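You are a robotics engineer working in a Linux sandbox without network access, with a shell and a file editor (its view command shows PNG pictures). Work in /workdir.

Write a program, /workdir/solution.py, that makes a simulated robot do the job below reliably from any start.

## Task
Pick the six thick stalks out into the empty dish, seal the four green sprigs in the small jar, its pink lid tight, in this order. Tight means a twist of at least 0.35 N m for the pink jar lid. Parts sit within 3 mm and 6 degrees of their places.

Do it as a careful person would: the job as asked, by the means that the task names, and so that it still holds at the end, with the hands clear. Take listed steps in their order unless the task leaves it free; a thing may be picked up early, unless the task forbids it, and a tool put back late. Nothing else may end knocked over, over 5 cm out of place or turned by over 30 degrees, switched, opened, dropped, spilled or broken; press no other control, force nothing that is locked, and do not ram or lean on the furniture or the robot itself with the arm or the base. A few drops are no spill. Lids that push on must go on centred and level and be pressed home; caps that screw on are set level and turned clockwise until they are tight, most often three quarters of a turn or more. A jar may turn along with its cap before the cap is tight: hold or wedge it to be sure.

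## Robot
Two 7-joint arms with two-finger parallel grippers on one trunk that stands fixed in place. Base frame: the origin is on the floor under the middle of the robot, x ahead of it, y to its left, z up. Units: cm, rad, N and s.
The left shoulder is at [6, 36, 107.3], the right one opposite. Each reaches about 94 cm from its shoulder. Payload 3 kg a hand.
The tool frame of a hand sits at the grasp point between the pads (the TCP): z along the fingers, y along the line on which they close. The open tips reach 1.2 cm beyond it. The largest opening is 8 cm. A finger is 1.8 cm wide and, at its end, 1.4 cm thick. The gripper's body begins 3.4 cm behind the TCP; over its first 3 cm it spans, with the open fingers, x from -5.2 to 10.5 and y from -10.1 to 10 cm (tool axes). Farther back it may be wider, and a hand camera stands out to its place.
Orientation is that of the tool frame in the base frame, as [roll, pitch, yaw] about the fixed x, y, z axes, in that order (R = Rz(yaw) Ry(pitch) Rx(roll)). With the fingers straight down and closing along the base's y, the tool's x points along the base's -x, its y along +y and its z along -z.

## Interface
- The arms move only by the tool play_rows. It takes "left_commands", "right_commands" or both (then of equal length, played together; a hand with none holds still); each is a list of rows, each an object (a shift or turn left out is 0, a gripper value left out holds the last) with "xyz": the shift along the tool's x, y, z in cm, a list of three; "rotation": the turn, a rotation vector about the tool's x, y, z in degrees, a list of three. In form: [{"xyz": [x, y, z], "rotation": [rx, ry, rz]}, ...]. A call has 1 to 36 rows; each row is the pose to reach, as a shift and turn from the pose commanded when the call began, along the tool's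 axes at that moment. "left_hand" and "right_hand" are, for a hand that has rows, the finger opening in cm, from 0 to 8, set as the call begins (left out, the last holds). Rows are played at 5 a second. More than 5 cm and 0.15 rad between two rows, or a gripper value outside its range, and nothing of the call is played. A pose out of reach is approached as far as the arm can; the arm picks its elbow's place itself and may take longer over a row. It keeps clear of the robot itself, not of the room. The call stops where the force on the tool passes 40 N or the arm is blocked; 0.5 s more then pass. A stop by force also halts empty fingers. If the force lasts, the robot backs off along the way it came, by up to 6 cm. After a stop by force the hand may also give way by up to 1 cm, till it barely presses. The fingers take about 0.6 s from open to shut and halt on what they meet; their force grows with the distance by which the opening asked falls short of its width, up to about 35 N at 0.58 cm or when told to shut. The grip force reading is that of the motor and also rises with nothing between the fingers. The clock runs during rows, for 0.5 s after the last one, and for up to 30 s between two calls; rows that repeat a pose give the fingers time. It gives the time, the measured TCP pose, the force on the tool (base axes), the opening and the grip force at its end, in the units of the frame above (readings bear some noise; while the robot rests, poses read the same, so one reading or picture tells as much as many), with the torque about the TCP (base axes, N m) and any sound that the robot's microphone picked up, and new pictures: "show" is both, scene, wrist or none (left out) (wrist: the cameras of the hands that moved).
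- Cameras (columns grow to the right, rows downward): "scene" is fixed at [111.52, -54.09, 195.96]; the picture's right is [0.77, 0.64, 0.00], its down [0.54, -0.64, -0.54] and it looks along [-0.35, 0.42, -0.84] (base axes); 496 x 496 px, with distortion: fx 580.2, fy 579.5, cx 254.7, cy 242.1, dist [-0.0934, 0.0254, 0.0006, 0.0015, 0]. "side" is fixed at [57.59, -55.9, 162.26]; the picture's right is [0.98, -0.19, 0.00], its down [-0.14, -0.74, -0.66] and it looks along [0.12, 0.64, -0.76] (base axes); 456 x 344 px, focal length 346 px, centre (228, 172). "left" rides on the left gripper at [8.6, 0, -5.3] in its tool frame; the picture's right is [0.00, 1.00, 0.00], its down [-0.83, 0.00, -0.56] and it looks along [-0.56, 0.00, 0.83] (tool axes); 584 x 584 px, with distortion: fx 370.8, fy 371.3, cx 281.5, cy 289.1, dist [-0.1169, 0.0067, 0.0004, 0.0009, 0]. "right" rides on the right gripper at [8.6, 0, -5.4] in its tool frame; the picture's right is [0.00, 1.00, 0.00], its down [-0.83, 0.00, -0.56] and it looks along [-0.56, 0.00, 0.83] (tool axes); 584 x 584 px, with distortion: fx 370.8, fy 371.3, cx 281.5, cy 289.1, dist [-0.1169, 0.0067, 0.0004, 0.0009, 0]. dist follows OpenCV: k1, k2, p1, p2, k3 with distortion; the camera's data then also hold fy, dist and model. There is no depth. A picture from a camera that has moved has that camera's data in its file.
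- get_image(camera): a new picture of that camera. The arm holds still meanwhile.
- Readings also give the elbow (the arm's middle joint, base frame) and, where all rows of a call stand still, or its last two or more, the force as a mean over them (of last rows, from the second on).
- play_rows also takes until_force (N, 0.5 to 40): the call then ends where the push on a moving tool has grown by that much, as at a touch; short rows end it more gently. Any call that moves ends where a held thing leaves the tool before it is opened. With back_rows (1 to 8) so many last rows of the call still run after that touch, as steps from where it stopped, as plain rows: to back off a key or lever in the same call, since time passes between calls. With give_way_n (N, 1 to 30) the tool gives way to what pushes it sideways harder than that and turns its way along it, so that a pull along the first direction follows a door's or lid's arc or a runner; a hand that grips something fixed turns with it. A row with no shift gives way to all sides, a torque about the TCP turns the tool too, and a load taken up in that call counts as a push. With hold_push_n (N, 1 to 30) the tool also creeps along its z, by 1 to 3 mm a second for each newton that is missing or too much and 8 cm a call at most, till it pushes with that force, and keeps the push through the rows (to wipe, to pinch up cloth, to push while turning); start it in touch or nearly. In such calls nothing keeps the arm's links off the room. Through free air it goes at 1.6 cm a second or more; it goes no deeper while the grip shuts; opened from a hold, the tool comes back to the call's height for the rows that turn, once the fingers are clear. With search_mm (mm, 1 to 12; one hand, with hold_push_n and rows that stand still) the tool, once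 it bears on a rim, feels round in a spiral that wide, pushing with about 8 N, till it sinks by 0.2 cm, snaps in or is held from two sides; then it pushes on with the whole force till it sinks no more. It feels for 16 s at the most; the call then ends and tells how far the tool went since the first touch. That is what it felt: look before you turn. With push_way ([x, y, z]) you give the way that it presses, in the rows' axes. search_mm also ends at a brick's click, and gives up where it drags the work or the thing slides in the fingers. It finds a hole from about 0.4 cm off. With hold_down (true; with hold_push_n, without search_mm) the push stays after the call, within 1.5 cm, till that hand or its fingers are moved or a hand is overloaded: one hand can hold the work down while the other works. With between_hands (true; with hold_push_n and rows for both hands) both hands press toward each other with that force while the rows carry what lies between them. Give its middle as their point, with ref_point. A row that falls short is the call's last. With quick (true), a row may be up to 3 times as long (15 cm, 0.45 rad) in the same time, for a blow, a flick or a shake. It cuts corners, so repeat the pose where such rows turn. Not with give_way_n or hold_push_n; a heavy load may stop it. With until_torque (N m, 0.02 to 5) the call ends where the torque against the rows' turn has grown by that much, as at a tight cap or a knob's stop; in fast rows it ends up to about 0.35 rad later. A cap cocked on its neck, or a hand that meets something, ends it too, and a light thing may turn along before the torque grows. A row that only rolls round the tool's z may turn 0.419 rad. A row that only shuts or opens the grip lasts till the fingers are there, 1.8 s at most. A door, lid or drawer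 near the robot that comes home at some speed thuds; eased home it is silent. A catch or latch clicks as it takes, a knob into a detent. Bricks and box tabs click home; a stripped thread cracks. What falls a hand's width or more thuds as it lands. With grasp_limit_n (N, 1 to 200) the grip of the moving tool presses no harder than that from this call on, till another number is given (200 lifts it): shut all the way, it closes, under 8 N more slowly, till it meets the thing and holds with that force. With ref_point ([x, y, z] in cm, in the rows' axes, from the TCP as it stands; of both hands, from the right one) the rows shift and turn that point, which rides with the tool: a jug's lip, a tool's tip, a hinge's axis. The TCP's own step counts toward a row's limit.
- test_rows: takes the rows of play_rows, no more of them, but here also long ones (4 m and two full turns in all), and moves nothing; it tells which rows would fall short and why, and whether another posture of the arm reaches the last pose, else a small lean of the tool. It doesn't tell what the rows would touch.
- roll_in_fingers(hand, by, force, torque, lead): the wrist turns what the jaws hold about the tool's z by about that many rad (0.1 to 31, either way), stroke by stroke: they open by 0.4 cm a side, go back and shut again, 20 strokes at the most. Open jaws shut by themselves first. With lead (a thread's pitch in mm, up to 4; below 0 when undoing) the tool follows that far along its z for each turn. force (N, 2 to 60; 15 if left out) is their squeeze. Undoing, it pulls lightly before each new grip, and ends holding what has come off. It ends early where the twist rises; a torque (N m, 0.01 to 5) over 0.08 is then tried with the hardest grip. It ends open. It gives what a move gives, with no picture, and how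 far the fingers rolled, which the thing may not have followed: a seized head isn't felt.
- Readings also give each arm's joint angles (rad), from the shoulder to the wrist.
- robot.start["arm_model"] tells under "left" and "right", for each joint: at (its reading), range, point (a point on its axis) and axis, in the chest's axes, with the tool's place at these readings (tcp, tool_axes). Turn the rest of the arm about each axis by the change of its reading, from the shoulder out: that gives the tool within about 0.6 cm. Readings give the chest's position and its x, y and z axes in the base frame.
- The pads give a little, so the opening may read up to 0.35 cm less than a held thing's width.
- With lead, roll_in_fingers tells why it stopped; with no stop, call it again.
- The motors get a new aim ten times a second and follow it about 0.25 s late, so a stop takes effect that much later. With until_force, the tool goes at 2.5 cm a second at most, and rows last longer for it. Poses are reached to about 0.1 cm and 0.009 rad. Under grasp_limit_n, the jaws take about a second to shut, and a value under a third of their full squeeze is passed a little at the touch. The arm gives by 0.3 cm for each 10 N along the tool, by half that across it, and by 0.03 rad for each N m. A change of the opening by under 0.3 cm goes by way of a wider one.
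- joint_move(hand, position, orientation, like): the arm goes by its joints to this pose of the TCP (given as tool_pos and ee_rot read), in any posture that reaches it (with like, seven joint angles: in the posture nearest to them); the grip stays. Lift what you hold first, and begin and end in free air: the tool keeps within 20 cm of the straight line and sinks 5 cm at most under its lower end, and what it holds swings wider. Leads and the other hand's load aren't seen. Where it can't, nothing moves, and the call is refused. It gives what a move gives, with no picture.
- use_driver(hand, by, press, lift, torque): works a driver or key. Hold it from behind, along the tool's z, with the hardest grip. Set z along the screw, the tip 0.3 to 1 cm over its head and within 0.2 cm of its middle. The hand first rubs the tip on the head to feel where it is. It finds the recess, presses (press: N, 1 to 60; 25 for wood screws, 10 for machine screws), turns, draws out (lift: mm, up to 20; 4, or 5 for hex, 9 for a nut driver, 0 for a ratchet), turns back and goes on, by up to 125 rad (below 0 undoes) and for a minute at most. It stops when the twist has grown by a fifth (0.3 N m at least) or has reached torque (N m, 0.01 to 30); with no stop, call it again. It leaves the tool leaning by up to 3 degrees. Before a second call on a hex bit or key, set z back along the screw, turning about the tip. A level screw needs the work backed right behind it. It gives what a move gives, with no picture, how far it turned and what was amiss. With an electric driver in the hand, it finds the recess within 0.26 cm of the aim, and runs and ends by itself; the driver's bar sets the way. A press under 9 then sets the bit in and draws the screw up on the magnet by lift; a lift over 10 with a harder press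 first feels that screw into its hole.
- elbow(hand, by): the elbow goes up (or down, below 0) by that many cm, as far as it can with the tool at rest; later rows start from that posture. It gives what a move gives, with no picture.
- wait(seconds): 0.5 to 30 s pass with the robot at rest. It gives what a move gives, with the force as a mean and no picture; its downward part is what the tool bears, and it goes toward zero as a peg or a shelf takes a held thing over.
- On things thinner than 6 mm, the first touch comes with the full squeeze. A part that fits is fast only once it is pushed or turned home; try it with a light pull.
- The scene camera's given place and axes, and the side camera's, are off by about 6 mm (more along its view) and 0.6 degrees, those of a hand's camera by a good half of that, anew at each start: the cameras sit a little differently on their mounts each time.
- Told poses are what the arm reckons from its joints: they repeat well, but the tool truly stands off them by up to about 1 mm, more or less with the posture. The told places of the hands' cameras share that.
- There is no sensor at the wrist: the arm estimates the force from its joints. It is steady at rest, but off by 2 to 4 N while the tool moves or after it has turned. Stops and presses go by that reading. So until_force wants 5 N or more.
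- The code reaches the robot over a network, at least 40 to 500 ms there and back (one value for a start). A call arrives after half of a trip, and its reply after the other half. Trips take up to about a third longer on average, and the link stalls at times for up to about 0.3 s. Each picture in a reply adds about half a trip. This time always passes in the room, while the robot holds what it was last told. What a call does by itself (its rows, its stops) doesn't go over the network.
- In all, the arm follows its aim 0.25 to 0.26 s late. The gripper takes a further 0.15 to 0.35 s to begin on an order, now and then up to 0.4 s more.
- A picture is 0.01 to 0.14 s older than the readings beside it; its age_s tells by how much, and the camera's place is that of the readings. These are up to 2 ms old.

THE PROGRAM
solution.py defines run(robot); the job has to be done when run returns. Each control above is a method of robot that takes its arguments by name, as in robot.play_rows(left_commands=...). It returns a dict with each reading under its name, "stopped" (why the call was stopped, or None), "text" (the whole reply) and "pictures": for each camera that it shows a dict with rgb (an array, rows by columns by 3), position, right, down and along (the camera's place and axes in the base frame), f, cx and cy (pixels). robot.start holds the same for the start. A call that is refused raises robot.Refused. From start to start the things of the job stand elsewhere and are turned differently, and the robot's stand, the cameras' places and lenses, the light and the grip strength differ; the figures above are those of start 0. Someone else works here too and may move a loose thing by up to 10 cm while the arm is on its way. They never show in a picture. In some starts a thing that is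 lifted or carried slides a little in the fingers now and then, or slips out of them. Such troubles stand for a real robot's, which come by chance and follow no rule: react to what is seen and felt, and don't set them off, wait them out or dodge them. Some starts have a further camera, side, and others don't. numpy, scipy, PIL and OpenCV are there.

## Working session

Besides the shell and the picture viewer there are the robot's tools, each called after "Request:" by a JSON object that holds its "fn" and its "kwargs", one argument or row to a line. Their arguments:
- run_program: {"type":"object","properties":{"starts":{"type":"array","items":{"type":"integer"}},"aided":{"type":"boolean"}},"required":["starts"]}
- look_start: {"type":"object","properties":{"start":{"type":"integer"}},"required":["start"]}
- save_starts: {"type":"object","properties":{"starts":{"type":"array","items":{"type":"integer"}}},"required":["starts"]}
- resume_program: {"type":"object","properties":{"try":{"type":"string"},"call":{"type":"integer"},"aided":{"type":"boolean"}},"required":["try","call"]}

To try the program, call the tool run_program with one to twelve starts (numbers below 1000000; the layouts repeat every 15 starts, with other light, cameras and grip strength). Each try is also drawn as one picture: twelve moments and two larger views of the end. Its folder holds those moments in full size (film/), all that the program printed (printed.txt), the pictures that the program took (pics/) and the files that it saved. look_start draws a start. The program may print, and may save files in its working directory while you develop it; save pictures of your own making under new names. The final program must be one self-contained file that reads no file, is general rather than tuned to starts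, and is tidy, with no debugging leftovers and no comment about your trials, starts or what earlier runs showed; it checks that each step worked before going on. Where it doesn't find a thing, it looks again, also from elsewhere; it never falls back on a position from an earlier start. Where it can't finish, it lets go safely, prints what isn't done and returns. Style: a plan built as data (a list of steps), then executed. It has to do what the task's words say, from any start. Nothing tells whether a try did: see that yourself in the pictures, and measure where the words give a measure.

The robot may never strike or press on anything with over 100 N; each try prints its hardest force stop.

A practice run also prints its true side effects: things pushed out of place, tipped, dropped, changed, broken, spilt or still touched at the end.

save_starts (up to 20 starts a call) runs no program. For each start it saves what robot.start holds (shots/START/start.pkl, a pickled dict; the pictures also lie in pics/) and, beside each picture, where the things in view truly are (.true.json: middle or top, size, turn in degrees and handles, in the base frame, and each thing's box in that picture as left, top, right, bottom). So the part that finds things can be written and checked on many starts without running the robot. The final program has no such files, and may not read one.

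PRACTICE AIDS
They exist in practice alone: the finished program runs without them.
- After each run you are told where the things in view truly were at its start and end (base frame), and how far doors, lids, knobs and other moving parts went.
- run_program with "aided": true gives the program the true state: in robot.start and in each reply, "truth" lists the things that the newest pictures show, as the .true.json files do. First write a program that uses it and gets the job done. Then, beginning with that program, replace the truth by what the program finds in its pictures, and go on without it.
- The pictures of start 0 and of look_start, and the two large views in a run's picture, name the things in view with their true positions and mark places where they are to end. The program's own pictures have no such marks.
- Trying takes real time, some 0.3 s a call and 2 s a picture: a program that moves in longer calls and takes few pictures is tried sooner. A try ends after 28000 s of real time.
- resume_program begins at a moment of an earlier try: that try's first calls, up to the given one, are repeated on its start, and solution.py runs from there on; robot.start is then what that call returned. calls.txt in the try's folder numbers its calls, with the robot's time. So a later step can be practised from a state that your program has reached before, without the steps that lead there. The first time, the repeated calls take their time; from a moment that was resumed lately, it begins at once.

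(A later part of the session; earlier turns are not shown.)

```bash
cd /workdir && cat src/a_head.py src/c_arm.py src/f_grasp.py
```

```text
"""Pick six stalks into the empty dish, then seal four sprigs in the small jar.

Lengths are in cm, angles in rad and places in the base frame unless said otherwise.
"""
import itertools
from contextlib import suppress
from dataclasses import dataclass, field, replace

import cv2
import numpy as np
from scipy import ndimage
from scipy.optimize import least_squares, minimize
from scipy.spatial.transform import Rotation

DEG = np.pi / 180
UP = np.array([0.0, 0.0, 1.0])
FINGERS_DOWN = np.diag([-1.0, 1.0, -1.0])

TRAY_SIZE, DISH_SIZE = (22.6, 32.0, 4.5), (17.0, 22.6, 3.0)
PAN_CORNER, PAN_FLANGE, PAN_WALL, PAN_FLOOR = 3.5, 1.45, 2.6, 0.3
JAR_RADIUS, JAR_HEIGHT, JAR_MOUTH = 2.9, 8.8, 2.58
BIG_JAR_RADIUS, BIG_JAR_HEIGHT, BIG_JAR_MOUTH = 3.8, 10.5, 3.4
LID_RADIUS, LID_HEIGHT, LID_GRIP, LID_LEAD = 3.0, 1.6, 1.45, 0.4
LID_RESTING, LID_SEATED = 7.9, 7.51
STALK_LENGTH, STALK_WIDTH = 7.0, 0.55
SPRIG_LENGTH, SPRIG_WIDTH = 3.1, 1.9
TRAVEL_HEIGHT = 14.0

# Edges of a finger as its camera sees them, in tool axes, with y counted from the pad.
FINGER_EDGES = [[(0.98, 0.25, 0.92), (0.98, 1.37, 0.92), (0.98, 1.37, -0.44), (0.97, 2.21, -1.6)],
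                [(0.98, 0.86, 0.82), (0.98, 0.86, -0.47), (0.97, 1.36, -1.6)],
                [(0.98, 0.86, -0.47), (-0.98, 0.86, -0.47), (-0.97, 1.36, -1.6)]]
# Outlines of the gripper's body across the tool's z: (least x, greatest x, half of y, z).
BODY_SECTIONS = [(-2.0, 2.0, 10.1, -3.4), (-2.5, 2.5, 10.1, -4.6), (-5.2, 10.5, 2.1, -4.6), (-3.1, 3.1, 10.3, -6.5),
                 (-5.2, 10.5, 2.1, -8.2), (-3.1, 3.1, 10.3, -10.0), (-5.0, 5.0, 5.0, -11.0)]


class Failed(Exception):
    """A step could not be done."""


# ---------------------------------------------------------------- geometry

def turn(vector):
    return Rotation.from_rotvec(vector).as_matrix()


def heading(angle):
    return np.stack([np.cos(angle), np.sin(angle)], -1)


def bearing(vector):
    return np.arctan2(vector[..., 1], vector[..., 0])


def wrap(angle, period=2 * np.pi):
    return (angle + period / 2) % period - period / 2


def norm(vector):
    return np.linalg.norm(vector, axis=-1)


def at_height(xy, z):
    xy = np.asarray(xy, float)[..., :2]
    return np.concatenate([xy, np.broadcast_to(z, xy.shape[:-1])[..., None]], -1)


def attitude(yaw, lean=(0.0, 0.0)):
    """Tool axes: fingers down, turned by yaw, then tipped so that they point toward lean."""
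    return turn([lean[1], -lean[0], 0.0]) @ turn(UP * yaw) @ FINGERS_DOWN


def yaw_and_lean(axes):
    yaw = np.arctan2(-axes[..., 1, 0] - axes[..., 0, 1], axes[..., 1, 1] - axes[..., 0, 0])
    return yaw, axes[..., :2, 2] / np.sinc(np.arccos(np.clip(-axes[..., 2:, 2], -1, 1)) / np.pi)


def climb(score, start, step):
    """The nearest maximum of score, and its value."""
    start = np.asarray(start, float)
    corners = start + np.vstack([np.zeros(len(start)), np.eye(len(start)) * step])
    best = minimize(lambda x: -score(x), start, method="Nelder-Mead",
                    options={"initial_simplex": corners, "xatol": 0.003, "fatol": 1.0})
    return best.x, -best.fun


# ---------------------------------------------------------------- arms

class Arm:
    """One arm with its gripper and camera. It keeps track of the pose last commanded."""

    YAW_SPAN, MOST_SLACK = 142 * DEG, 44

    def __init__(self, robot, side):
        self.robot, self.side, self.camera = robot, side, Camera()
        self.reply, self.holding, self.pressing, self.taken_at = robot.start, False, False, None
        model = robot.start["arm_model"][side]
        joints, fingers = np.array(model["point"]), np.array(model["tool_axes"])[2]
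        self.shoulder = robot.start["chest position"] + joints[0] @ np.array(robot.start["chest axes"])
        self.outward = np.sign(self.shoulder[1])
        self.length = norm(joints[3] - joints[1]) + norm(joints[4] - joints[3])
        hand = model["tcp"] - joints[4]
        self.hand_length = hand @ fingers
        self.wrist_offset = norm(hand - self.hand_length * fingers)
        self.middle_yaw = np.mean(model["range"][6]) * -(fingers @ model["axis"][6])
        self.place, self.axes = self.measured()
        self.eye = (robot.start["pictures"][side]["position"] - self.place) @ self.axes

    def call(self, control, **arguments):
        self.pressing = "hold_push_n" in arguments
        try:
            self.reply = getattr(self.robot, control)(**arguments)
        except self.robot.Refused as why:
            raise Failed(str(why)) from why

    def read(self, name):
        return self.reply[f"{self.side}_{name}"]

    def measured(self):
        return np.array(self.read("tool_pos")), Rotation.from_euler("xyz", self.read("ee_rot")).as_matrix()

    @property
    def width(self):
        return self.read("grip_width")

    @property
    def yaw(self):
        return yaw_and_lean(self.axes)[0]

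    def azimuth(self, place):
        return bearing(np.asarray(place)[..., :2] - self.shoulder[:2])

    def slack(self, place, axes):
        """How much farther the arm could stretch in this pose."""
        fingers = axes[..., 2]
        back = place - self.hand_length * fingers - self.shoulder
        along = (back * fingers).sum(-1)
        across = norm(back - along[..., None] * fingers)
        return self.length - np.hypot(along, across - self.wrist_offset)

    def within_reach(self, place, axes, margin):
        """The pose, shifted if the arm would have less slack than margin or be folded up."""
        slack = self.slack(place, axes)
        shift = slack - np.clip(slack, margin, self.MOST_SLACK)
        return place + at_height(shift * heading(self.azimuth(place)), 0), axes

    def twist(self, place, yaw):
        """How far the last joint is from the middle of its range."""
        return wrap(yaw - self.azimuth(place) - self.middle_yaw)

    def yaw_for(self, place, twist):
        return self.azimuth(place) + self.middle_yaw + np.clip(twist, -self.YAW_SPAN, self.YAW_SPAN)

    def strain(self, place, axes):
        """A cost for poses near the limits of the arm; infinite beyond them."""
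        slack, twist = self.slack(place, axes), abs(self.twist(place, yaw_and_lean(axes)[0])) / self.YAW_SPAN
        crossed = ramp(-self.outward * self.azimuth(place), 42 * DEG, 55 * DEG)
        cost = 0.6 * ramp(slack, 2, 0.3) + 3 * ramp(slack - self.MOST_SLACK, 1, 8) + 0.3 * twist ** 4 + 3 * crossed
        return np.where((slack > 0.3) & (twist < 1), cost, np.inf)

    def follow(self, waypoints, step=4.0, swing=0.14, opening=None, **options):
        """Move through (place, axes) waypoints. Returns whether a touch, if one was asked for, ended the move."""
        path, place, axes = [], self.place, self.axes
        for goal, goal_axes in waypoints:
            spin = Rotation.from_matrix(axes.T @ goal_axes).as_rotvec()
            count = int(np.ceil(max(norm(goal - place) / step, norm(spin) / swing, 1e-6)))
            path += [(place + (goal - place) * t, axes @ turn(spin * t)) for t in np.arange(1, count + 1) / count]
            place, axes = path[-1]
        for first in range(0, len(path), 36):
            part = path[first:first + 36]
            rows = [{"xyz": (self.axes.T @ (p - self.place)).tolist(),
                     "rotation": Rotation.from_matrix(self.axes.T @ a).as_rotvec(degrees=True).tolist()}
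                    for p, a in part]
            order = {f"{self.side}_commands": rows}
            if opening is not None and first == 0:
                order[f"{self.side}_hand"] = float(min(opening, 8))
            self.call("play_rows", **order, **options)
            self.settle(*part[-1])
            stopped = self.reply["stopped"]
            note_reply(self) #DBG
            if self.holding and (self.width < 0.25 or "left the" in (stopped or "")):
                self.holding = False
                raise Failed("the load slipped out of the fingers")
            if stopped and "until_force" not in options:
                raise Failed(stopped)
            if stopped:
                return True
            if norm(self.place - part[-1][0]) > 0.9:
                raise Failed("the arm fell short")
        return False

    def settle(self, goal, goal_axes):
        """Work out the commanded pose after a call, which may have ended part of the way along."""
        place, axes = self.measured()
        if self.reply["stopped"]:
            way = goal - self.place
            self.place = self.place + way * ((place - self.place) @ way) / max(way @ way, 1e-9)
        else:
            self.place, self.axes = goal, goal_axes
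        if norm(place - self.place) > 0.45:
            self.place = place
        if Rotation.from_matrix(self.axes.T @ axes).magnitude() > 0.04:
            self.axes = axes

    def move(self, place, axes=None, **options):
        return self.follow([(place, self.axes if axes is None else axes)], **options)

    def travel(self, place, axes, height, **options):
        """Rise to height, cross over turning the wrist the way its range allows, and come down."""
        start, end = (at_height(p, max(p[2], height)) for p in (self.place, place))
        (yaw0, lean0), (yaw1, lean1) = yaw_and_lean(self.axes), yaw_and_lean(axes)
        yaw1 = yaw0 + self.twist(end, yaw1) - self.twist(start, yaw0) + self.azimuth(end) - self.azimuth(start)
        legs = int(np.ceil(abs(yaw1 - yaw0) / 1.1 + 1e-6))
        route = [(start + (end - start) * t, attitude(yaw0 + (yaw1 - yaw0) * t, lean0 + (lean1 - lean0) * t))
                 for t in np.linspace(0, 1, legs + 1)]
        self.follow([self.within_reach(*pose, 0.3) for pose in route] + [(place, axes)], **options)
        self.place, self.axes = self.measured()

    def untangle(self, height):
        """If the elbow or the forearm has wandered round, rise and go back to the plain posture."""
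        joints, azimuth = self.read("joint angles"), self.azimuth(self.place)
        if max(abs(joints[0] - azimuth * -self.outward), abs(joints[2]), abs(joints[4]) - 0.4) < 1.6:
            return
        place = at_height(self.shoulder[:2] + 66 * heading(azimuth), height)
        axes = attitude(self.yaw_for(place, np.clip(self.twist(self.place, self.yaw), -1.5, 1.5)))
        self.move(at_height(self.place, max(self.place[2], height - 5)))
        with suppress(Failed):
            self.call("joint_move", hand=self.side, position=place.tolist(),
                      orientation=Rotation.from_matrix(axes).as_euler("xyz").tolist(),
                      like=[float(azimuth * -self.outward), 0.5, 0, 1.6, 0, 1, float(np.clip(joints[6], -1.5, 1.5))])
        self.place, self.axes = self.measured()
        say("UNTANGLE", joints, self.read("joint angles"), self.reply["stopped"], self.holding) #DBG

    def lower(self, place):
        """Come down to a place in free air, giving up at the first touch."""
        if self.move(place, step=0.45, until_force=9):
            raise Failed("something is in the way")

    def feel_down(self, place, span):
        """Feel for a surface within span of the place's height. Returns how far above it that is, or None."""
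        self.lower(place + UP * span)
        if not self.move(place - UP, step=0.1, until_force=6):
            return None
        return self.measured()[0][2] - place[2]

    def grip(self, force):
        self.follow([(self.place, self.axes)] * 8, opening=0, grasp_limit_n=force)
        self.holding, self.taken_at = self.width > 0.25, (self.place, self.axes)
        return self.width

    def release(self, opening):
        """Open the fingers, and take back the depth that a press has left in the commanded pose."""
        pressed, self.holding = self.pressing, False
        self.follow([(self.place, self.axes)] * 4, opening=opening)
        if pressed:
            with suppress(Failed):
                self.move(self.place + 1.1 * UP)
            self.place, self.axes = self.measured()

    def picture(self):
        reply = self.robot.get_image(camera=self.side)
        note_picture(self, reply) #DBG
        return View(reply["pictures"][self.side], self.camera, self.measured(), self.width)

    def viewpoint(self, target, distance, yaw, oblique):
        """The pose in which the camera sees the target past the fingers, looking toward yaw and off the vertical."""
        aim = 23 * DEG
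        yaw = self.yaw_for(target, self.twist(target, yaw))
        for lean in np.arange(0, 40, 3) * (DEG if self.slack(target, FINGERS_DOWN) < 20 else -DEG / 2):
            axes = attitude(yaw, heading(yaw) * (oblique - aim) + heading(self.azimuth(target)) * lean)
            place = target - axes @ (self.eye + distance * np.array([-np.sin(aim), 0, np.cos(aim)]))
            if 1.5 < self.slack(place, axes) < self.MOST_SLACK - 4:
                break
        return self.within_reach(place, axes, 1.5)


# ---------------------------------------------------------------- planning grasps

@dataclass
class Bench:
    """What is known to be on the table."""
    tray: Pan
    dish: Pan = None
    jar: np.ndarray = None
    lid: np.ndarray = None
    clutter: tuple = None
    pieces: list = field(default_factory=list)

    @property
    def table(self):
        return self.tray.table

    @property
    def pans(self):
        return [pan for pan in (self.tray, self.dish) if pan]

    def tops(self, xy, without=None):
        """The height of what stands at these places; zero where nothing does."""
        grid, clutter = self.clutter
        layers = [clutter[grid.cells(xy)]] + [pan.walls(xy) for pan in self.pans if pan is not without]
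        for centre, radius, height in ((self.jar, JAR_RADIUS + 0.3, JAR_HEIGHT + 0.3), (self.lid, LID_RADIUS, LID_HEIGHT)):
            if centre is not None and centre is not without:
                layers.append((norm(xy - centre) < radius) * (self.table + height))
        layers += [(piece.distance(xy) < piece.width / 2) * (piece.floor + piece.width)
                   for piece in self.pieces if piece is not without and piece.score > 0.5]
        return np.max(layers, 0)


def wire(corners, spacing):
    """Points along the closed line through the corners."""
    corners = np.array(corners, float)
    return np.concatenate([np.linspace(a, b, int(norm(b - a) / spacing) + 1, endpoint=False)
                           for a, b in zip(corners, np.roll(corners, -1, 0))])


def gripper_points(opening):
    profile = [(0.92, 0, 1.2), (0.92, 1.4, 1.2), (0.95, 1.4, -0.3), (1.1, 2.45, -2.5), (1.1, 2.65, -3.4), (1.1, 0, -3.4)]
    fingers = [wire([(face * x, side * (opening / 2 + y), z) for x, y, z in profile], 0.6)
               for face in (-1, 1) for side in (-1, 1)]
    body = [wire([(back, -half, z), (front, -half, z), (front, half, z), (back, half, z)], 0.3 * -z - 0.3)
            for back, front, half, z in BODY_SECTIONS]
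    return np.concatenate(fingers + body)


def carried(points, places, axes):
    """Points given in tool axes, for each pose of the tool."""
    return np.float32(places[:, None] + points @ axes.swapaxes(1, 2))


class Obstacles:
    """The tops of all that stands around a place, widened by each of the margins."""

    MARGINS = [(0.2, 0.03, np.inf), (0.4, 0.08, 1.0), (0.8, 0.08, 0.4), (1.6, 0.8, 0.2)]

    def __init__(self, bench, centre, without=None, half=17):
        self.grid, self.table, self.layers = Grid(centre, half, 0.1), bench.table, []
        tops = np.float32(bench.tops(self.grid.xy, without))
        for beside, above, cost in self.MARGINS:
            disc = np.uint8(norm(Grid((0, 0), beside, self.grid.cell).xy) < beside + 0.03)
            self.layers.append((cv2.dilate(tops, disc) + above, cost))

    def cost(self, places, axes, opening, load=None):
        """For each pose of the tool, how tight it is; infinite where the gripper or the load's points collide."""
        own = gripper_points(opening)
        points = carried(own, places, axes)
        total = np.where((points[:, own[:, 2] < -3, 2] < self.table + 1).any(1), np.inf, 0.0)
        if load is not None:
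            points = np.concatenate([points, np.broadcast_to(load, (len(points), *load.shape[-2:]))], 1)
        cells = self.grid.cells(points)
        for tops, cost in self.layers:
            total[(points[..., 2] < tops[cells]).any(1)] += cost
        return total


@dataclass
class Grasp:
    """A pose of the tool; load holds points along the piece's axis, in tool axes, once it is held."""
    arm: Arm
    place: np.ndarray
    axes: np.ndarray
    opening: float
    cost: float
    load: np.ndarray = None


def best_pose(arms, places, axes, opening, cost):
    totals = np.array([cost + arm.strain(places, axes) for arm in arms])
    which, k = np.unravel_index(totals.argmin(), totals.shape)
    return Grasp(arms[which], places[k], axes[k], opening, totals[which, k])


def tilted(yaws, pitches, rolls):
    """Tool axes for all combinations of these angles in degrees, with the pitch and the roll of each."""
    angles = np.array(list(itertools.product(-np.asarray(yaws), pitches, rolls)))
    return FINGERS_DOWN @ Rotation.from_euler("ZYX", angles, degrees=True).as_matrix(), angles[:, 1], angles[:, 2]


def bites(piece):
    """Ways to take a piece: (shift along it, shift across it, skew of the fingers in degrees, opening, cost)."""
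    stalk = piece.kind == "stalk"
    for skew, shift, play in itertools.product(range(-60, 61, 15), np.arange(-3, 4) * 0.8 if stalk else (-0.5, 0, 0.5),
                                               (0.3, 0.5)):
        angle = abs(skew) * DEG
        if stalk:
            opening = (STALK_WIDTH + 2 * play) / np.cos(angle) + 1.9 * np.tan(angle)
            cost = 2.5 * angle ** 2 + 0.1 * abs(shift)
        else:
            opening = SPRIG_WIDTH + 3 * play + (SPRIG_LENGTH - SPRIG_WIDTH) * np.sin(angle)
            cost = 5 * angle ** 2 + abs(shift)
        yield shift, 0.0, skew, opening, cost + 0.25 * (play < 0.5)
    for aside in (0.0, -0.3, 0.3, -0.55, 0.55):
        yield 0.0, aside, 90, min(8, piece.length + 1.1), (2.6 if stalk else 1.5) + 2 * abs(aside)


def plan_grasp(bench, piece, arms, handicap):
    """The best grasp of a piece, with the tips on the floor. Its cost is infinite if there is none."""
    stalk, obstacles, found = piece.kind == "stalk", Obstacles(bench, piece.centre, piece), []
    pad = np.array(list(itertools.product(np.linspace(-0.9, 0.9, 19), [0], np.linspace(-0.6, 1.2, 19))))
    for shift, aside, skew, opening, cost in bites(piece):
        swivel = skew % 90 and skew * stalk
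        steepest = 19 if skew == 90 and stalk else 550 / max(abs(swivel), 1)
        axes, pitch, roll = tilted(piece.yaw / DEG + skew + np.array([0, 180]),
                                   [p for p in range(-30, 31, 6) if abs(p) < steepest],
                                   np.arange(-2, 3) * (2.5 if stalk and skew < 90 else 1 if stalk else 8))
        pads = pad @ axes.swapaxes(1, 2)
        biting = abs(pads[..., 2] - pads[..., 2].min(1, keepdims=True) - 0.4 * piece.width) < 0.12
        spot = piece.centre + shift * heading(piece.yaw)
        middle = spot + aside * heading(piece.yaw + np.pi / 2) * ramp(abs(pitch), 18, 6)[:, None]
        places = at_height(middle - (pads[..., :2] * biting[..., None]).sum(1) / biting.sum(1)[:, None],
                           piece.floor - (gripper_points(opening) @ axes[:, 2].T).min(0))
        yaw = piece.yaw + swivel * DEG
        load = replace(piece, centre=spot - shift * heading(yaw), yaw=yaw).spine
        sole = np.array(list(itertools.product((-1.1, 0, 1.1), np.linspace(-1, 1, 14) * (opening / 2 + 1.4), [1.2])))
        raised = (opening + 2.8) * np.sin(abs(roll) * DEG) / piece.width
        cost = (cost + 0.7 * (pitch / min(steepest, 24)) ** 2 + np.where(raised < 1.05, 2 * raised ** 2, np.inf)
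                + 3 * piece.litter(carried(sole, places, axes)).mean(1)
                + obstacles.cost(places + 0.05 * UP, axes, opening, load if swivel else None))
        for arm in arms:
            grasp = best_pose([arm], places, axes, opening, cost + handicap(arm))
            found.append(replace(grasp, load=(load - grasp.place) @ grasp.axes))
            found[-1].dbg = "%s sh%.1f/%.1f sk%d lean%s w%.1f c%.1f" % (arm.side[0], shift, aside, skew, np.round(grasp.axes[2, :2] / DEG), opening, grasp.cost) #DBG
    return min(found, key=lambda grasp: grasp.cost)


def presses(piece, way):
    """Poses of the shut fingertips on top of a piece that is to go this way: (places, axes, opening, cost, run-up)."""
    axes, pitch, _ = tilted(piece.yaw / DEG + np.array([90, 270]), range(-15, 16, 3), [0])
    leaning = np.where(axes[:, :2, 2] @ way > 0.6 * abs(pitch) * DEG - 0.01, (pitch / 12) ** 2, np.inf)
    for along, aside in itertools.product((-1.7, 0, 1.7) if piece.kind == "stalk" else (0,), (0, -0.4, 0.4, -0.75, 0.75)):
        spot = at_height(piece.centre + along * heading(piece.yaw), piece.floor + piece.width / 2)
        yield spot - axes @ (aside, 0, 1.2 + piece.width / 2), axes, 0, abs(along) / 4 + 2 * aside ** 2 + leaning, 0


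def rakes(piece, way):
    """The same for the parted fingertips on the floor behind the piece."""
    if piece.kind == "stalk" and abs(way @ heading(piece.yaw)) > 0.75:
        return
    across = piece.yaw + np.pi / 2 if piece.kind == "stalk" else bearing(way)
    axes, pitch, _ = tilted(across / DEG + np.array([-20, 0, 20, 160, 180, 200]), range(-44, 45, 4), [0])
    points = gripper_points(1.0) @ axes.swapaxes(1, 2)
    lowest = points[..., 2].min(1)
    for gap in (1.6, 2.1, 2.6, 3.2):
        places = at_height(piece.centre - gap * way - 1.2 * axes[:, :2, 2], piece.floor - lowest)
        over = ((piece.distance(places[:, None] + points) < piece.width / 2 + 0.3)
                & (points[..., 2] < lowest[:, None] + piece.width)).any(1)
        yield places, axes, 1.0, np.where(over, np.inf, 0.8 + 0.3 * gap + (pitch / 40) ** 2), gap - 1 - piece.width / 2


def plan_drag(bench, piece, shift, arms):
    """The best pose from which the fingertips take a piece along the floor by shift, and their stroke."""
    obstacles, way, found = Obstacles(bench, piece.centre + shift / 2, piece), shift / norm(shift), []
    for places, axes, opening, cost, run_up in itertools.chain(presses(piece, way), rakes(piece, way)):
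        stroke = at_height(shift + run_up * way, 0)
        tight = [obstacles.cost(places + t * stroke, axes, opening, piece.spine + at_height(t * shift, 0) if t else None)
                 for t in np.linspace(0, 1, 4)]
        cost = cost + 0.4 * np.max(tight, 0)
        found += [(best_pose([arm], places, axes, opening, cost + 0.1 * arm.strain(places + stroke, axes)), stroke)
                  for arm in arms]
    return min(found, key=lambda plan: plan[0].cost)


def plan_upright(bench, place, opening, arms, without):
    """The best pose with the fingers straight down at this place."""
    axes = tilted(range(0, 360, 6), [0], [0])[0]
    places = np.tile(place, (len(axes), 1))
    return best_pose(arms, places, axes, opening, Obstacles(bench, place, without).cost(places, axes, opening))


def plan_laying(bench, pan, grasp, crowding):
    """The best pose for letting a held piece go just over a pan's floor; crowding gives the cost of its places."""
    arm, opening = grasp.arm, min(8, grasp.arm.width + 0.9)
    spots = Grid(pan.centre, np.divide(pan.size[:2], 2) - 4.7, 1.1, pan.yaw).xy.reshape(-1, 2)
    axes, pitch, roll = tilted(pan.yaw / DEG + np.arange(0, 360, 22.5), range(-24, 25, 8), range(-12, 13, 6))
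    load = grasp.load @ axes.swapaxes(1, 2)
    lowest = np.minimum((gripper_points(opening) @ axes[:, 2].T).min(0), load[..., 2].min(1) - 0.3)
    places = at_height(spots[:, None] - load[:, 3, :2], pan.table + PAN_FLOOR + 0.6 - lowest).reshape(-1, 3)
    cost = np.tile(0.6 * (load[..., 2].max(1) - lowest) + (pitch / 40) ** 2 + (roll / 20) ** 2, len(spots))
    axes = np.tile(axes, (len(spots), 1, 1))
    load = carried(grasp.load, places, axes)
    inside = -pan.outside(load).max(1) - PAN_WALL
    cost = cost + crowding(load) + np.where(inside > 0.6, ramp(inside, 2, 0.6), np.inf)
    few = np.argsort(cost + arm.strain(places, axes))[:2500]
    tight = Obstacles(bench, pan.centre, half=26).cost(places[few], axes[few], opening)
    return best_pose([arm], places[few], axes[few], opening, cost[few] + tight)
```

```bash
cd /workdir && cat src/b_view.py src/g_look.py
```

```text
# ---------------------------------------------------------------- pictures

def blur(image, sigma):
    return cv2.GaussianBlur(np.float32(image), (0, 0), sigma)


def pixel_values(image, pixels):
    return ndimage.map_coordinates(image, [pixels[..., 1], pixels[..., 0]], order=1, mode="nearest")


def ramp(value, low, high):
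    return np.clip((value - low) / (high - low), 0, 1)


@dataclass(eq=False)
class Camera:
    """What all views of one hand camera share: the correction of its mount, and its colour cast."""
    mount: np.ndarray = field(default_factory=lambda: np.zeros(6))
    cast: np.ndarray = field(default_factory=lambda: np.zeros(2, np.float32))


class View:
    """A picture from a hand camera."""

    def __init__(self, picture, camera, tool_pose, opening):
        self.rgb = np.ascontiguousarray(picture["rgb"], np.uint8)
        self.camera, self.mount, self.tool_pose, self.opening = camera, camera.mount, tool_pose, opening
        self.told_place = np.array(picture["position"], float)
        self.told_axes = np.array([picture[name] for name in ("right", "down", "along")], float).T
        self.lens = np.array([[picture["f"], 0, picture["cx"]],
                              [0, picture.get("fy", picture["f"]), picture["cy"]], [0, 0, 1]])
        self.distortion = np.array(picture.get("dist", np.zeros(5)), float)
        self.clear = self.past_gripper()
        self.light = np.log(blur(self.rgb.mean(2), 0.8) + 10)

    def pose(self):
        return self.told_place + self.told_axes @ self.mount[:3], self.told_axes @ turn(self.mount[3:])

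    @property
    def eye(self):
        return self.pose()[0]

    def project(self, points):
        place, axes = self.pose()
        local = (np.asarray(points, np.float32) - np.float32(place)) @ np.float32(axes)
        depth = np.maximum(local[..., 2], 1e-3)
        x, y = np.clip(local[..., 0] / depth, -2, 2), np.clip(local[..., 1] / depth, -2, 2)
        k1, k2, p1, p2, k3 = self.distortion.tolist()
        r2 = np.minimum(x * x + y * y, 2.5)
        gain = 1 + r2 * (k1 + r2 * (k2 + r2 * k3))
        x, y = x * gain + 2 * p1 * x * y + p2 * (r2 + 2 * x * x), y * gain + 2 * p2 * x * y + p1 * (r2 + 2 * y * y)
        return np.stack([x, y], -1) * np.float32(self.lens.diagonal()[:2]) + np.float32(self.lens[:2, 2])

    def own_rays(self, pixels):
        flat = cv2.undistortPointsIter(np.float64(pixels).reshape(-1, 1, 2), self.lens, self.distortion,
                                       None, None, (cv2.TERM_CRITERIA_COUNT, 20, 0))
        rays = at_height(flat.reshape(-1, 2), 1.0)
        return rays / norm(rays)[:, None]

    def on_level(self, pixels, z):
        place, axes = self.pose()
        rays = self.own_rays(pixels) @ axes.T
        return place + rays * ((z - place[2]) / np.minimum(rays[:, 2:], -1e-3))

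    def past_gripper(self):
        """The mask of the pixels that the gripper does not cover."""
        place, axes = self.tool_pose
        mask = np.ones(self.rgb.shape[:2], np.uint8)
        profile = [(0, 1.2), (1.4, 1.2), (0, -0.7), (2.7, -2.4), (2.7, -3.4), (0, -3.4)]
        for side in (-1, 1):
            corners = np.array([(x, side * (self.opening / 2 + y), z) for x in (-1.05, 1.05) for y, z in profile])
            cv2.fillConvexPoly(mask, cv2.convexHull(np.int32(self.project(place + corners @ axes.T))), 0)
        edge = self.project(place + np.array([(2.4, y, -3.4) for y in (-4, 0, 4)]) @ axes.T)
        mask[int(edge[:, 1].min()):] = 0
        return cv2.erode(mask, np.ones((15, 15), np.uint8))

    def chroma(self):
        """Red and blue over green, as logarithms, less the camera's cast."""
        level = np.log(blur(self.rgb, 0.9) + 8)
        return level[..., [0, 2]] - level[..., [1]] - self.camera.cast

    def tint(self, name):
        """How well each pixel has the named colour, from 0 to 1."""
        red, blue = np.moveaxis(self.chroma(), -1, 0)
        hue = np.arctan2(red, -blue) / DEG
        if name == "tan":
            return ramp(-blue, 0.08, 0.2) * ramp(hue, 0, 8) * ramp(hue, 52, 40)
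        if name == "green":
            return ramp(-blue, 0.25, 0.45) * ramp(hue, -31, -25) * ramp(hue, 2, -4)
        if name == "pink":
            return self.with_glare(ramp(np.minimum(red, 1.5 * blue) * (1 + 4 * ramp(self.light, 5.0, 5.45)), 0.12, 0.26))
        return ramp(np.hypot(red, blue), 0.24, 0.14)

    def with_glare(self, tint):
        """The tint, spread over the overexposed patches that it fringes."""
        patches = ndimage.label(self.light > 5.42)[0]
        edge = (patches > 0) & ~ndimage.binary_erosion(patches)
        fringed = np.bincount(patches.ravel(), (edge * (cv2.dilate(tint, np.ones((7, 7))) - 0.6)).ravel()) > 0
        return np.maximum(tint, fringed[patches])

    def sample(self, points, image=None):
        """The image's values at a 2-D array of points, and whether each point is in sight."""
        pixels = self.project(points)
        values = cv2.remap(self.rgb if image is None else image, pixels, None, cv2.INTER_LINEAR,
                           borderMode=cv2.BORDER_REPLICATE)
        return values, cv2.remap(self.clear, pixels, None, cv2.INTER_NEAREST) > 0

    def in_hand(self, colour, grid, z):
        """The tint on a grid that lies across the tool at this z, in tool axes."""
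        place, axes = self.tool_pose
        return self.sample(place + at_height(grid.xy, z) @ axes.T, self.tint(colour))[0]


class Grid:
    """A level patch of square cells; rows run along its first axis, columns along its second."""

    def __init__(self, centre, half, cell, yaw=0.0):
        self.centre, self.cell = np.array(centre[:2], float), cell
        self.axes = np.array([heading(yaw), heading(yaw + np.pi / 2)])
        self.middle = np.round(np.broadcast_to(half, 2) / cell).astype(int)
        self.shape = tuple(2 * self.middle + 1)
        self.xy = self.centre + (np.moveaxis(np.indices(self.shape), 0, -1) - self.middle) * cell @ self.axes

    def index(self, xy):
        return (np.asarray(xy)[..., :2] - self.centre) @ self.axes.T / self.cell + self.middle

    def cells(self, xy):
        index = np.clip(np.round(self.index(xy)).astype(int), 0, np.array(self.shape) - 1)
        return index[..., 0], index[..., 1]


def fuse(layers, prior=0.0):
    """The weighted mean of (values, weight) layers, and their total weight."""
    total = weights = 0
    for values, weight in layers:
        total, weights = total + values * weight, weights + np.float32(weight)
    return total / (weights + prior + 1e-6), weights


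def crossing(view_a, rays_a, view_b, rays_b):
    """Where pairs of rays come closest, and by what angle they miss each other."""
    (eye_a, axes_a), (eye_b, axes_b) = view_a.pose(), view_b.pose()
    a, b, base = rays_a @ axes_a.T, rays_b @ axes_b.T, eye_b - eye_a
    normal = np.cross(a, b)
    size = np.maximum(norm(normal), 1e-6)
    far_a, far_b = ((np.cross(base, ray) * normal).sum(1) / size ** 2 for ray in (b, a))
    return eye_a + a * far_a[:, None], normal @ base / size / np.hypot(far_a, far_b)


def sight_fingers(views):
    """Shift one camera's mount till the fingers' edges, the same in all its views, fall into place."""
    view = views[0]
    place, axes = view.tool_pose
    outline = np.concatenate([np.linspace(a, b, 10) for line in FINGER_EDGES for a, b in zip(line, line[1:])])
    outline[:, 1] += view.opening / 2
    outline = place + np.concatenate([outline, outline * (1, -1, 1)]) @ axes.T
    edges = np.minimum(np.median([np.hypot(*np.gradient(v.light)) for v in views], 0), 0.15)
    view.mount[:] = 0

    def fit(shift, image):
        pixels = view.project(outline - (shift @ view.told_axes.T)[..., None, :])
        return pixel_values(image, pixels).mean(-1)

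    shifts = np.array(list(itertools.product(np.arange(-1.2, 1.3, 0.12), repeat=3)))
    shift = shifts[fit(shifts, blur(edges, 2)).argmax()]
    edges = blur(edges, 0.8)
    view.mount[:3] = climb(lambda s: fit(s, edges), shift, 0.06)[0]
    return view, outline, view.project(outline)


def calibrate(views):
    """Correct the cameras' mounts by the fingers and by points matched between views. Returns those points."""
    mounts = list({id(view.mount): view.mount for view in views}.values())
    fingers = [sight_fingers([view for view in views if view.mount is mount]) for mount in mounts]
    for view in views:
        view.clear = view.past_gripper()
    sift, matcher = cv2.SIFT_create(1500, contrastThreshold=0.02), cv2.BFMatcher()
    found = [(view, *sift.detectAndCompute(cv2.cvtColor(view.rgb, cv2.COLOR_RGB2GRAY), view.clear))
             for view in views]
    found = [(view, view.own_rays([k.pt for k in keys]), marks) for view, keys, marks in found if len(keys) > 9]
    pairs = []
    for (view_a, rays_a, marks_a), (view_b, rays_b, marks_b) in itertools.combinations(found, 2):
        if not 3 < norm(view_a.eye - view_b.eye) < 45:
            continue
        best = [m for m, second in matcher.knnMatch(marks_a, marks_b, 2) if m.distance < 0.75 * second.distance]
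        a, b = rays_a[[m.queryIdx for m in best]], rays_b[[m.trainIdx for m in best]]
        points, miss = crossing(view_a, a, view_b, b)
        good = (abs(miss) < 0.04) & (points[:, 2] > -10) & (points[:, 2] < min(view_a.eye[2], view_b.eye[2]) - 10)
        if good.sum() > 5:
            pairs.append((view_a, a[good], view_b, b[good]))
    if not pairs:
        return np.zeros((0, 3))
    spread = np.tile([0.25] * 3 + [0.005] * 3, len(mounts))

    def misses(change):
        for mount, values in zip(mounts, (change * spread).reshape(-1, 6)):
            mount[:] = values
        return np.concatenate([crossing(*pair)[1] for pair in pairs] + [
            (view.project(outline) - pixels).ravel() / view.lens[0, 0] for view, outline, pixels in fingers])

    change = np.concatenate(mounts) / spread
    for scale in (0.02, 0.008, 0.003, 0.002, 0.002):
        miss = misses(change)
        weight = 1 / (1 + (miss / scale) ** 2) / 0.004
        slopes = np.array([(misses(change + 0.01 * step) - miss) / 0.01 * weight for step in np.eye(len(change))])
        change -= np.linalg.solve(slopes @ slopes.T + np.eye(len(change)), slopes @ (miss * weight) + change)
    good = abs(misses(change)) < 0.003
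    points = np.concatenate([crossing(*pair)[0] for pair in pairs])
    return points[good[:len(points)]]


# ---------------------------------------------------------------- looking the bench over

# First views from high up: (reach from the shoulder, degrees outward), in rounds.
OVERVIEW = [[(42, 20), (48, 2), (55, -12), (61, -23)], [(50, 55), (55, 35), (61, 18)], [(40, -35), (50, -35), (61, -5)]]
# Views of the bench: (beyond the tray's middle, to its left, distance, turn of the hand, slant), angles in degrees.
SURVEY = ([(-8, left, 30, 0, 12) for left in (-30, -10, 10, 30)] + [(22, left, 32, 0, 28) for left in (30, 16, 2, -14)]
          + [(0, left, 20, 80, 15) for left in (-7, 7)] + [(13, left, 33, 165, -6) for left in (30, 10, -10, -30)]
          + [(0, left, 20, 165, 8) for left in (-7, 7)])
WIDER_SURVEY = [(beyond, left, 32, spin, 8) for left in (-44, 48) for beyond, spin in ((-6, 0), (8, 150))]


class Scout:
    """The robot's arms, and what their cameras have seen of the bench."""

    def __init__(self, robot):
        self.robot = robot
        self.arms = [Arm(robot, side) for side in ("left", "right")]
        self.out = list(self.arms)
        self.bench, self.surveys = None, 0

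    @property
    def ceiling(self):
        return self.bench.table + TRAVEL_HEIGHT if self.bench else 0.0

    def nearest(self, xy):
        return min(self.arms, key=lambda arm: norm(xy[:2] - arm.shoulder[:2]))

    def use(self, *arms):
        """Park whichever arm is not wanted over the bench."""
        for arm in self.out:
            if arm not in arms:
                azimuth = arm.azimuth(self.bench.tray.centre) + arm.outward * 58 * DEG
                place = at_height(arm.shoulder[:2] + 61 * heading(azimuth), self.bench.table + 38)
                arm.untangle(self.ceiling + 12)
                arm.travel(place, attitude(azimuth), place[2])
        self.out = list(arms)

    def go(self, arm, place, axes, **options):
        """Bring an arm over a place, no lower than the height at which it clears everything."""
        self.use(arm)
        arm.untangle(self.ceiling + 12)
        arm.travel(at_height(place, max(place[2], self.ceiling)), axes, self.ceiling, **options)

    def look(self, arm, target, distance, yaw, oblique, **options):
        self.go(arm, *arm.viewpoint(target, distance, yaw, oblique * DEG), **options)
        return arm.picture()

    def look_round(self, arm, target, distance, count=3):
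        twists = np.linspace(-1, 1, count) * (count - 1) / count * np.pi
        return [self.look(arm, target, distance, arm.yaw_for(target, twist), 14)
                for twist in (twists if arm.twist(arm.place, arm.yaw) < 0 else -twists)]

    def find_tray(self):
        """Look the bench over from high up, which also gives the table's height."""
        views = []
        for stations in OVERVIEW:
            for arm in self.arms:
                for reach, azimuth in stations + [(35, 20)]:
                    way = heading(arm.outward * azimuth * DEG)
                    place = arm.shoulder + at_height(reach * way, 13)
                    arm.travel(place, attitude(bearing(way), -10 * DEG * way), place[2], opening=8)
                    views += [arm.picture()] if reach > 35 else []
            for table in itertools.islice(surfaces(calibrate(views)), 4):
                tray = find_pan(views, TRAY_SIZE, table, Grid((55, 0), (55, 95), 0.3))
                say("first table", table, tray and (tray.centre, tray.score)) #DBG
                if tray:
                    self.bench = Bench(tray.facing(bearing(tray.centre)))
                    return
        raise Failed("the tray is not in sight")

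    def survey(self):
        """Look at the whole bench from near and find everything anew. Each repeat looks wider and from elsewhere."""
        bench, again = self.bench, self.surveys
        self.surveys += 1
        middle = bench.tray.centre + min(again, 3) * heading(2.4 * again)
        views = []
        for arm in sorted(self.arms, key=lambda arm: arm not in self.out):
            for beyond, left, distance, spin, oblique in SURVEY + WIDER_SURVEY * (again > 0):
                xy = middle + np.dot((beyond, left), bench.tray.axes)
                if self.nearest(xy) is arm:
                    yaw = arm.azimuth(xy) - arm.outward * spin * DEG + 0.4 * np.sin(2.4 * again)
                    views.append(self.look(arm, at_height(xy, bench.table), distance, yaw, oblique, opening=8))
        if bench.dish is None:
            self.tune_cameras(views)
        coarse, medium, fine = (Grid(bench.tray.centre + 2 * bench.tray.axes[0], (29 if again else 21, 54), cell,
                                     bench.tray.yaw) for cell in (0.3, 0.12, 0.08))
        tray = find_pan(views, TRAY_SIZE, bench.table, coarse)
        dish = tray and find_pan(views, DISH_SIZE, bench.table, coarse, tray)
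        jar, score = find_mouth(views, medium, bench.table + JAR_HEIGHT, JAR_MOUTH)
        say("survey", again, "table", bench.table, "tray", tray and (tray.centre, tray.score), "dish", dish and (dish.centre, dish.score), "jar", jar, score) #DBG
        if not dish or score < 0.25:
            raise Failed("the tray, the dish or the jar is not in sight")
        bench.tray, bench.dish, bench.jar = tray.facing(bench.tray.yaw), dish, jar
        bench.lid = find_lid(views, bench.pans, medium, LID_HEIGHT)
        bench.pieces = self.loose("stalk", views, fine) + self.loose("sprig", views, medium)
        say(" ".join(describe(p) for p in bench.pieces)) #DBG
        bench.clutter = self.map_clutter(views)

    def tune_cameras(self, views):
        """Refine the cameras' mounts and the table's height, and take the bare table as grey."""
        tray = self.bench.tray
        tray.table = next(surfaces(calibrate(views)), tray.table)
        around = Grid(tray.centre, (16, 30), 0.5, tray.yaw).xy
        around = at_height(around[tray.outside(around) > 3], tray.table)[None]
        for camera in {view.camera for view in views}:
            samples = [view.sample(around, view.chroma()) for view in views if view.camera is camera]
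            camera.cast = camera.cast + np.median(np.concatenate([chroma[ok] for chroma, ok in samples]), 0)

    def map_clutter(self, views):
        """The tops of the things that are no part of the job. The open glass jar shows by its mouth alone."""
        bench, tray = self.bench, self.bench.tray
        grid = Grid(tray.centre + 10 * tray.axes[0], (26, 56), 0.4, tray.yaw)
        known = [(grid.xy - tray.centre) @ tray.axes[0] < -TRAY_SIZE[0] / 2]
        known += [pan.outside(grid.xy) < 1.5 for pan in bench.pans]
        known += [norm(grid.xy - centre) < 4 for centre in (bench.jar, bench.lid) if centre is not None]
        known += [piece.distance(grid.xy) < piece.width / 2 + 1 for piece in bench.pieces if piece.score > 0.5]
        tops = find_clutter(views, bench.table, grid, ~np.any(known, 0))
        behind = Grid(tray.centre + 25 * tray.axes[0], (12, 40), 0.12, tray.yaw)
        glass, score = find_mouth(views, behind, bench.table + BIG_JAR_HEIGHT, BIG_JAR_MOUTH)
        say("big jar", glass, score) #DBG
        if score > 0.27:
            tops[norm(grid.xy - glass) < BIG_JAR_RADIUS + 0.6] = bench.table + BIG_JAR_HEIGHT + 0.5
        return grid, tops

    def loose(self, kind, views, grid):
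        """The pieces of a kind on the grid that are not yet in their vessel."""
        bench = self.bench
        if kind == "sprig":
            return find_sprigs(views, bench.pans, grid, bench.jar)
        return [stalk for stalk in find_stalks(views, bench.pans, grid) if bench.dish.outside(stalk.centre) > -2]

    def search(self, kind, xy):
        """Find the pieces of a kind around a place anew. Returns how many more of them lie there than were known."""
        def near(piece):
            return piece.kind == kind and norm(piece.centre - xy[:2]) < 12.5

        bench = self.bench
        views = self.look_round(self.nearest(xy), at_height(xy, bench.table), 26)
        found = list(filter(near, self.loose(kind, views, Grid(xy, 16, 0.08))))
        gain = sum(piece.score > 0.4 for piece in found) - sum(piece.score > 0.4 for piece in filter(near, bench.pieces))
        bench.pieces = [piece for piece in bench.pieces if not near(piece)] + found
        say("search", xy, gain, " ".join(describe(p) for p in found)) #DBG
        return gain

    def place_pan(self, name, pan):
        """Note a pan's new place; what lies in it has gone along."""
        was = getattr(self.bench, name)
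        for piece in self.bench.pieces:
            if was.outside(piece.centre) < -2:
                piece.centre = piece.centre + pan.centre - was.centre
        setattr(self.bench, name, pan.facing(was.yaw))

    def locate_pan(self, name, arm, views=None):
        """Find the tray or the dish again. Returns the views that show it."""
        bench, pan = self.bench, getattr(self.bench, name)
        target = at_height(pan.centre, pan.top)
        views = views or [self.look(arm, target, pan.size[1] + 3, arm.yaw, 12)]
        found, score = fit_pan(views, pan, 0.15)
        say("  ", name, found.centre, found.yaw / DEG, score) #DBG
        if score < 0.58:
            views = self.look_round(arm, target, 36)
            found = find_pan(views, pan.size, pan.table, Grid(target, 34, 0.3), bench.tray if name == "dish" else None)
            say("  refound", found and (found.centre, found.yaw / DEG, found.score)) #DBG
        if not found:
            raise Failed(f"the {name} is not in sight")
        self.place_pan(name, found)
        return views

    def locate_jar(self, arm, count=1):
        """Find the open jar again, from so many sides. Returns how far it is from where it was."""
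        bench, was, top = self.bench, self.bench.jar, self.bench.table + JAR_HEIGHT
        mouth = at_height(was, top)
        for _ in range(3):
            views = self.look_round(arm, mouth, 15, count) if count > 1 else [self.look(arm, mouth, 15, arm.yaw, 20)]
            found, score = find_mouth(views, Grid(mouth, 5, 0.04), top, JAR_MOUTH)
            say("jar", found, score, error("sample jar", found)) #DBG
            if score > 0.09 and norm(found - mouth[:2]) < 0.7:
                bench.jar = found
                return norm(found - was)
            views = self.look_round(arm, at_height(was, top), 28, 4)
            mouth = at_height(find_mouth(views, Grid(was, 16, 0.1), top, JAR_MOUTH)[0], top)
        raise Failed("the jar is not in sight")

    def locate_lid(self, arm, xy, height):
        """Find the lid near a place, its top this high over the table."""
        bench = self.bench
        for distance in (20, 32, 20, 20):
            views = self.look_round(arm, at_height(xy, bench.table + height), distance, 2 if distance == 20 else 3)
            found = find_lid(views, bench.pans, Grid(xy, 16, 0.15), height)
            if found is not None and norm(found - xy) < 1.5 and distance == 20:
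                say(error("pink jar lid", found)) #DBG
                return found
            xy = xy if found is None else found
        raise Failed("the lid is not in sight")

    def sight_piece(self, piece, views):
        """The piece as these views show it, near where it is thought to lie."""
        found = [other for other in self.loose(piece.kind, views, Grid(piece.centre, 7, 0.06, piece.yaw))
                 if piece.matches(other)]
        note_sighting(piece, views) #DBG
        if not found:
            raise Failed(f"no {piece.kind} lies there")
        say("  sight", describe(found[0])) #DBG
        return found[0]

    def inspect(self, piece):
        """Look at a piece from close by, and at the vessels that stand near it."""
        bench, arm = self.bench, self.nearest(piece.centre)
        if norm(piece.centre - bench.jar) < 18:
            self.locate_jar(arm)
        views = self.look_round(arm, at_height(piece.centre, piece.floor), 19, 2 if piece.score > 0.7 else 3)
        for name in ("tray", "dish"):
            if abs(getattr(bench, name).outside(piece.centre)) < 6:
                self.locate_pan(name, arm, views)
        return self.sight_piece(piece, views), views

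    def stalks_in_dish(self, views):
        dish = self.bench.dish
        stalks = find_stalks(views, self.bench.pans, Grid(dish.centre, np.divide(dish.size[:2], 2), 0.08, dish.yaw))
        say("  in dish", np.array([stalk.score for stalk in stalks])) #DBG
        return [stalk for stalk in stalks if stalk.score > 0.42 and dish.outside(stalk.centre) < -2]

    def carries_leaves(self, arm):
        """Whether tan shows beside the held piece both here and against the bare table beyond the tray."""
        tray = self.bench.tray
        views = [arm.picture(), self.look(arm, at_height(tray.centre + 6 * tray.axes[0], tray.top), 18, tray.yaw, 32)]
        grid = Grid((1, 0), (2.5, 1.5), 0.04)
        tan = np.min([view.in_hand("tan", grid, 0.8) for view in views], 0)
        leaves = ndimage.binary_opening((tan > 0.3) & (abs(grid.xy[..., 1]) > 0.4), iterations=3)
        say("  leaves", leaves.sum() * grid.cell ** 2) #DBG
        return leaves.sum() * grid.cell ** 2 > 0.22
```

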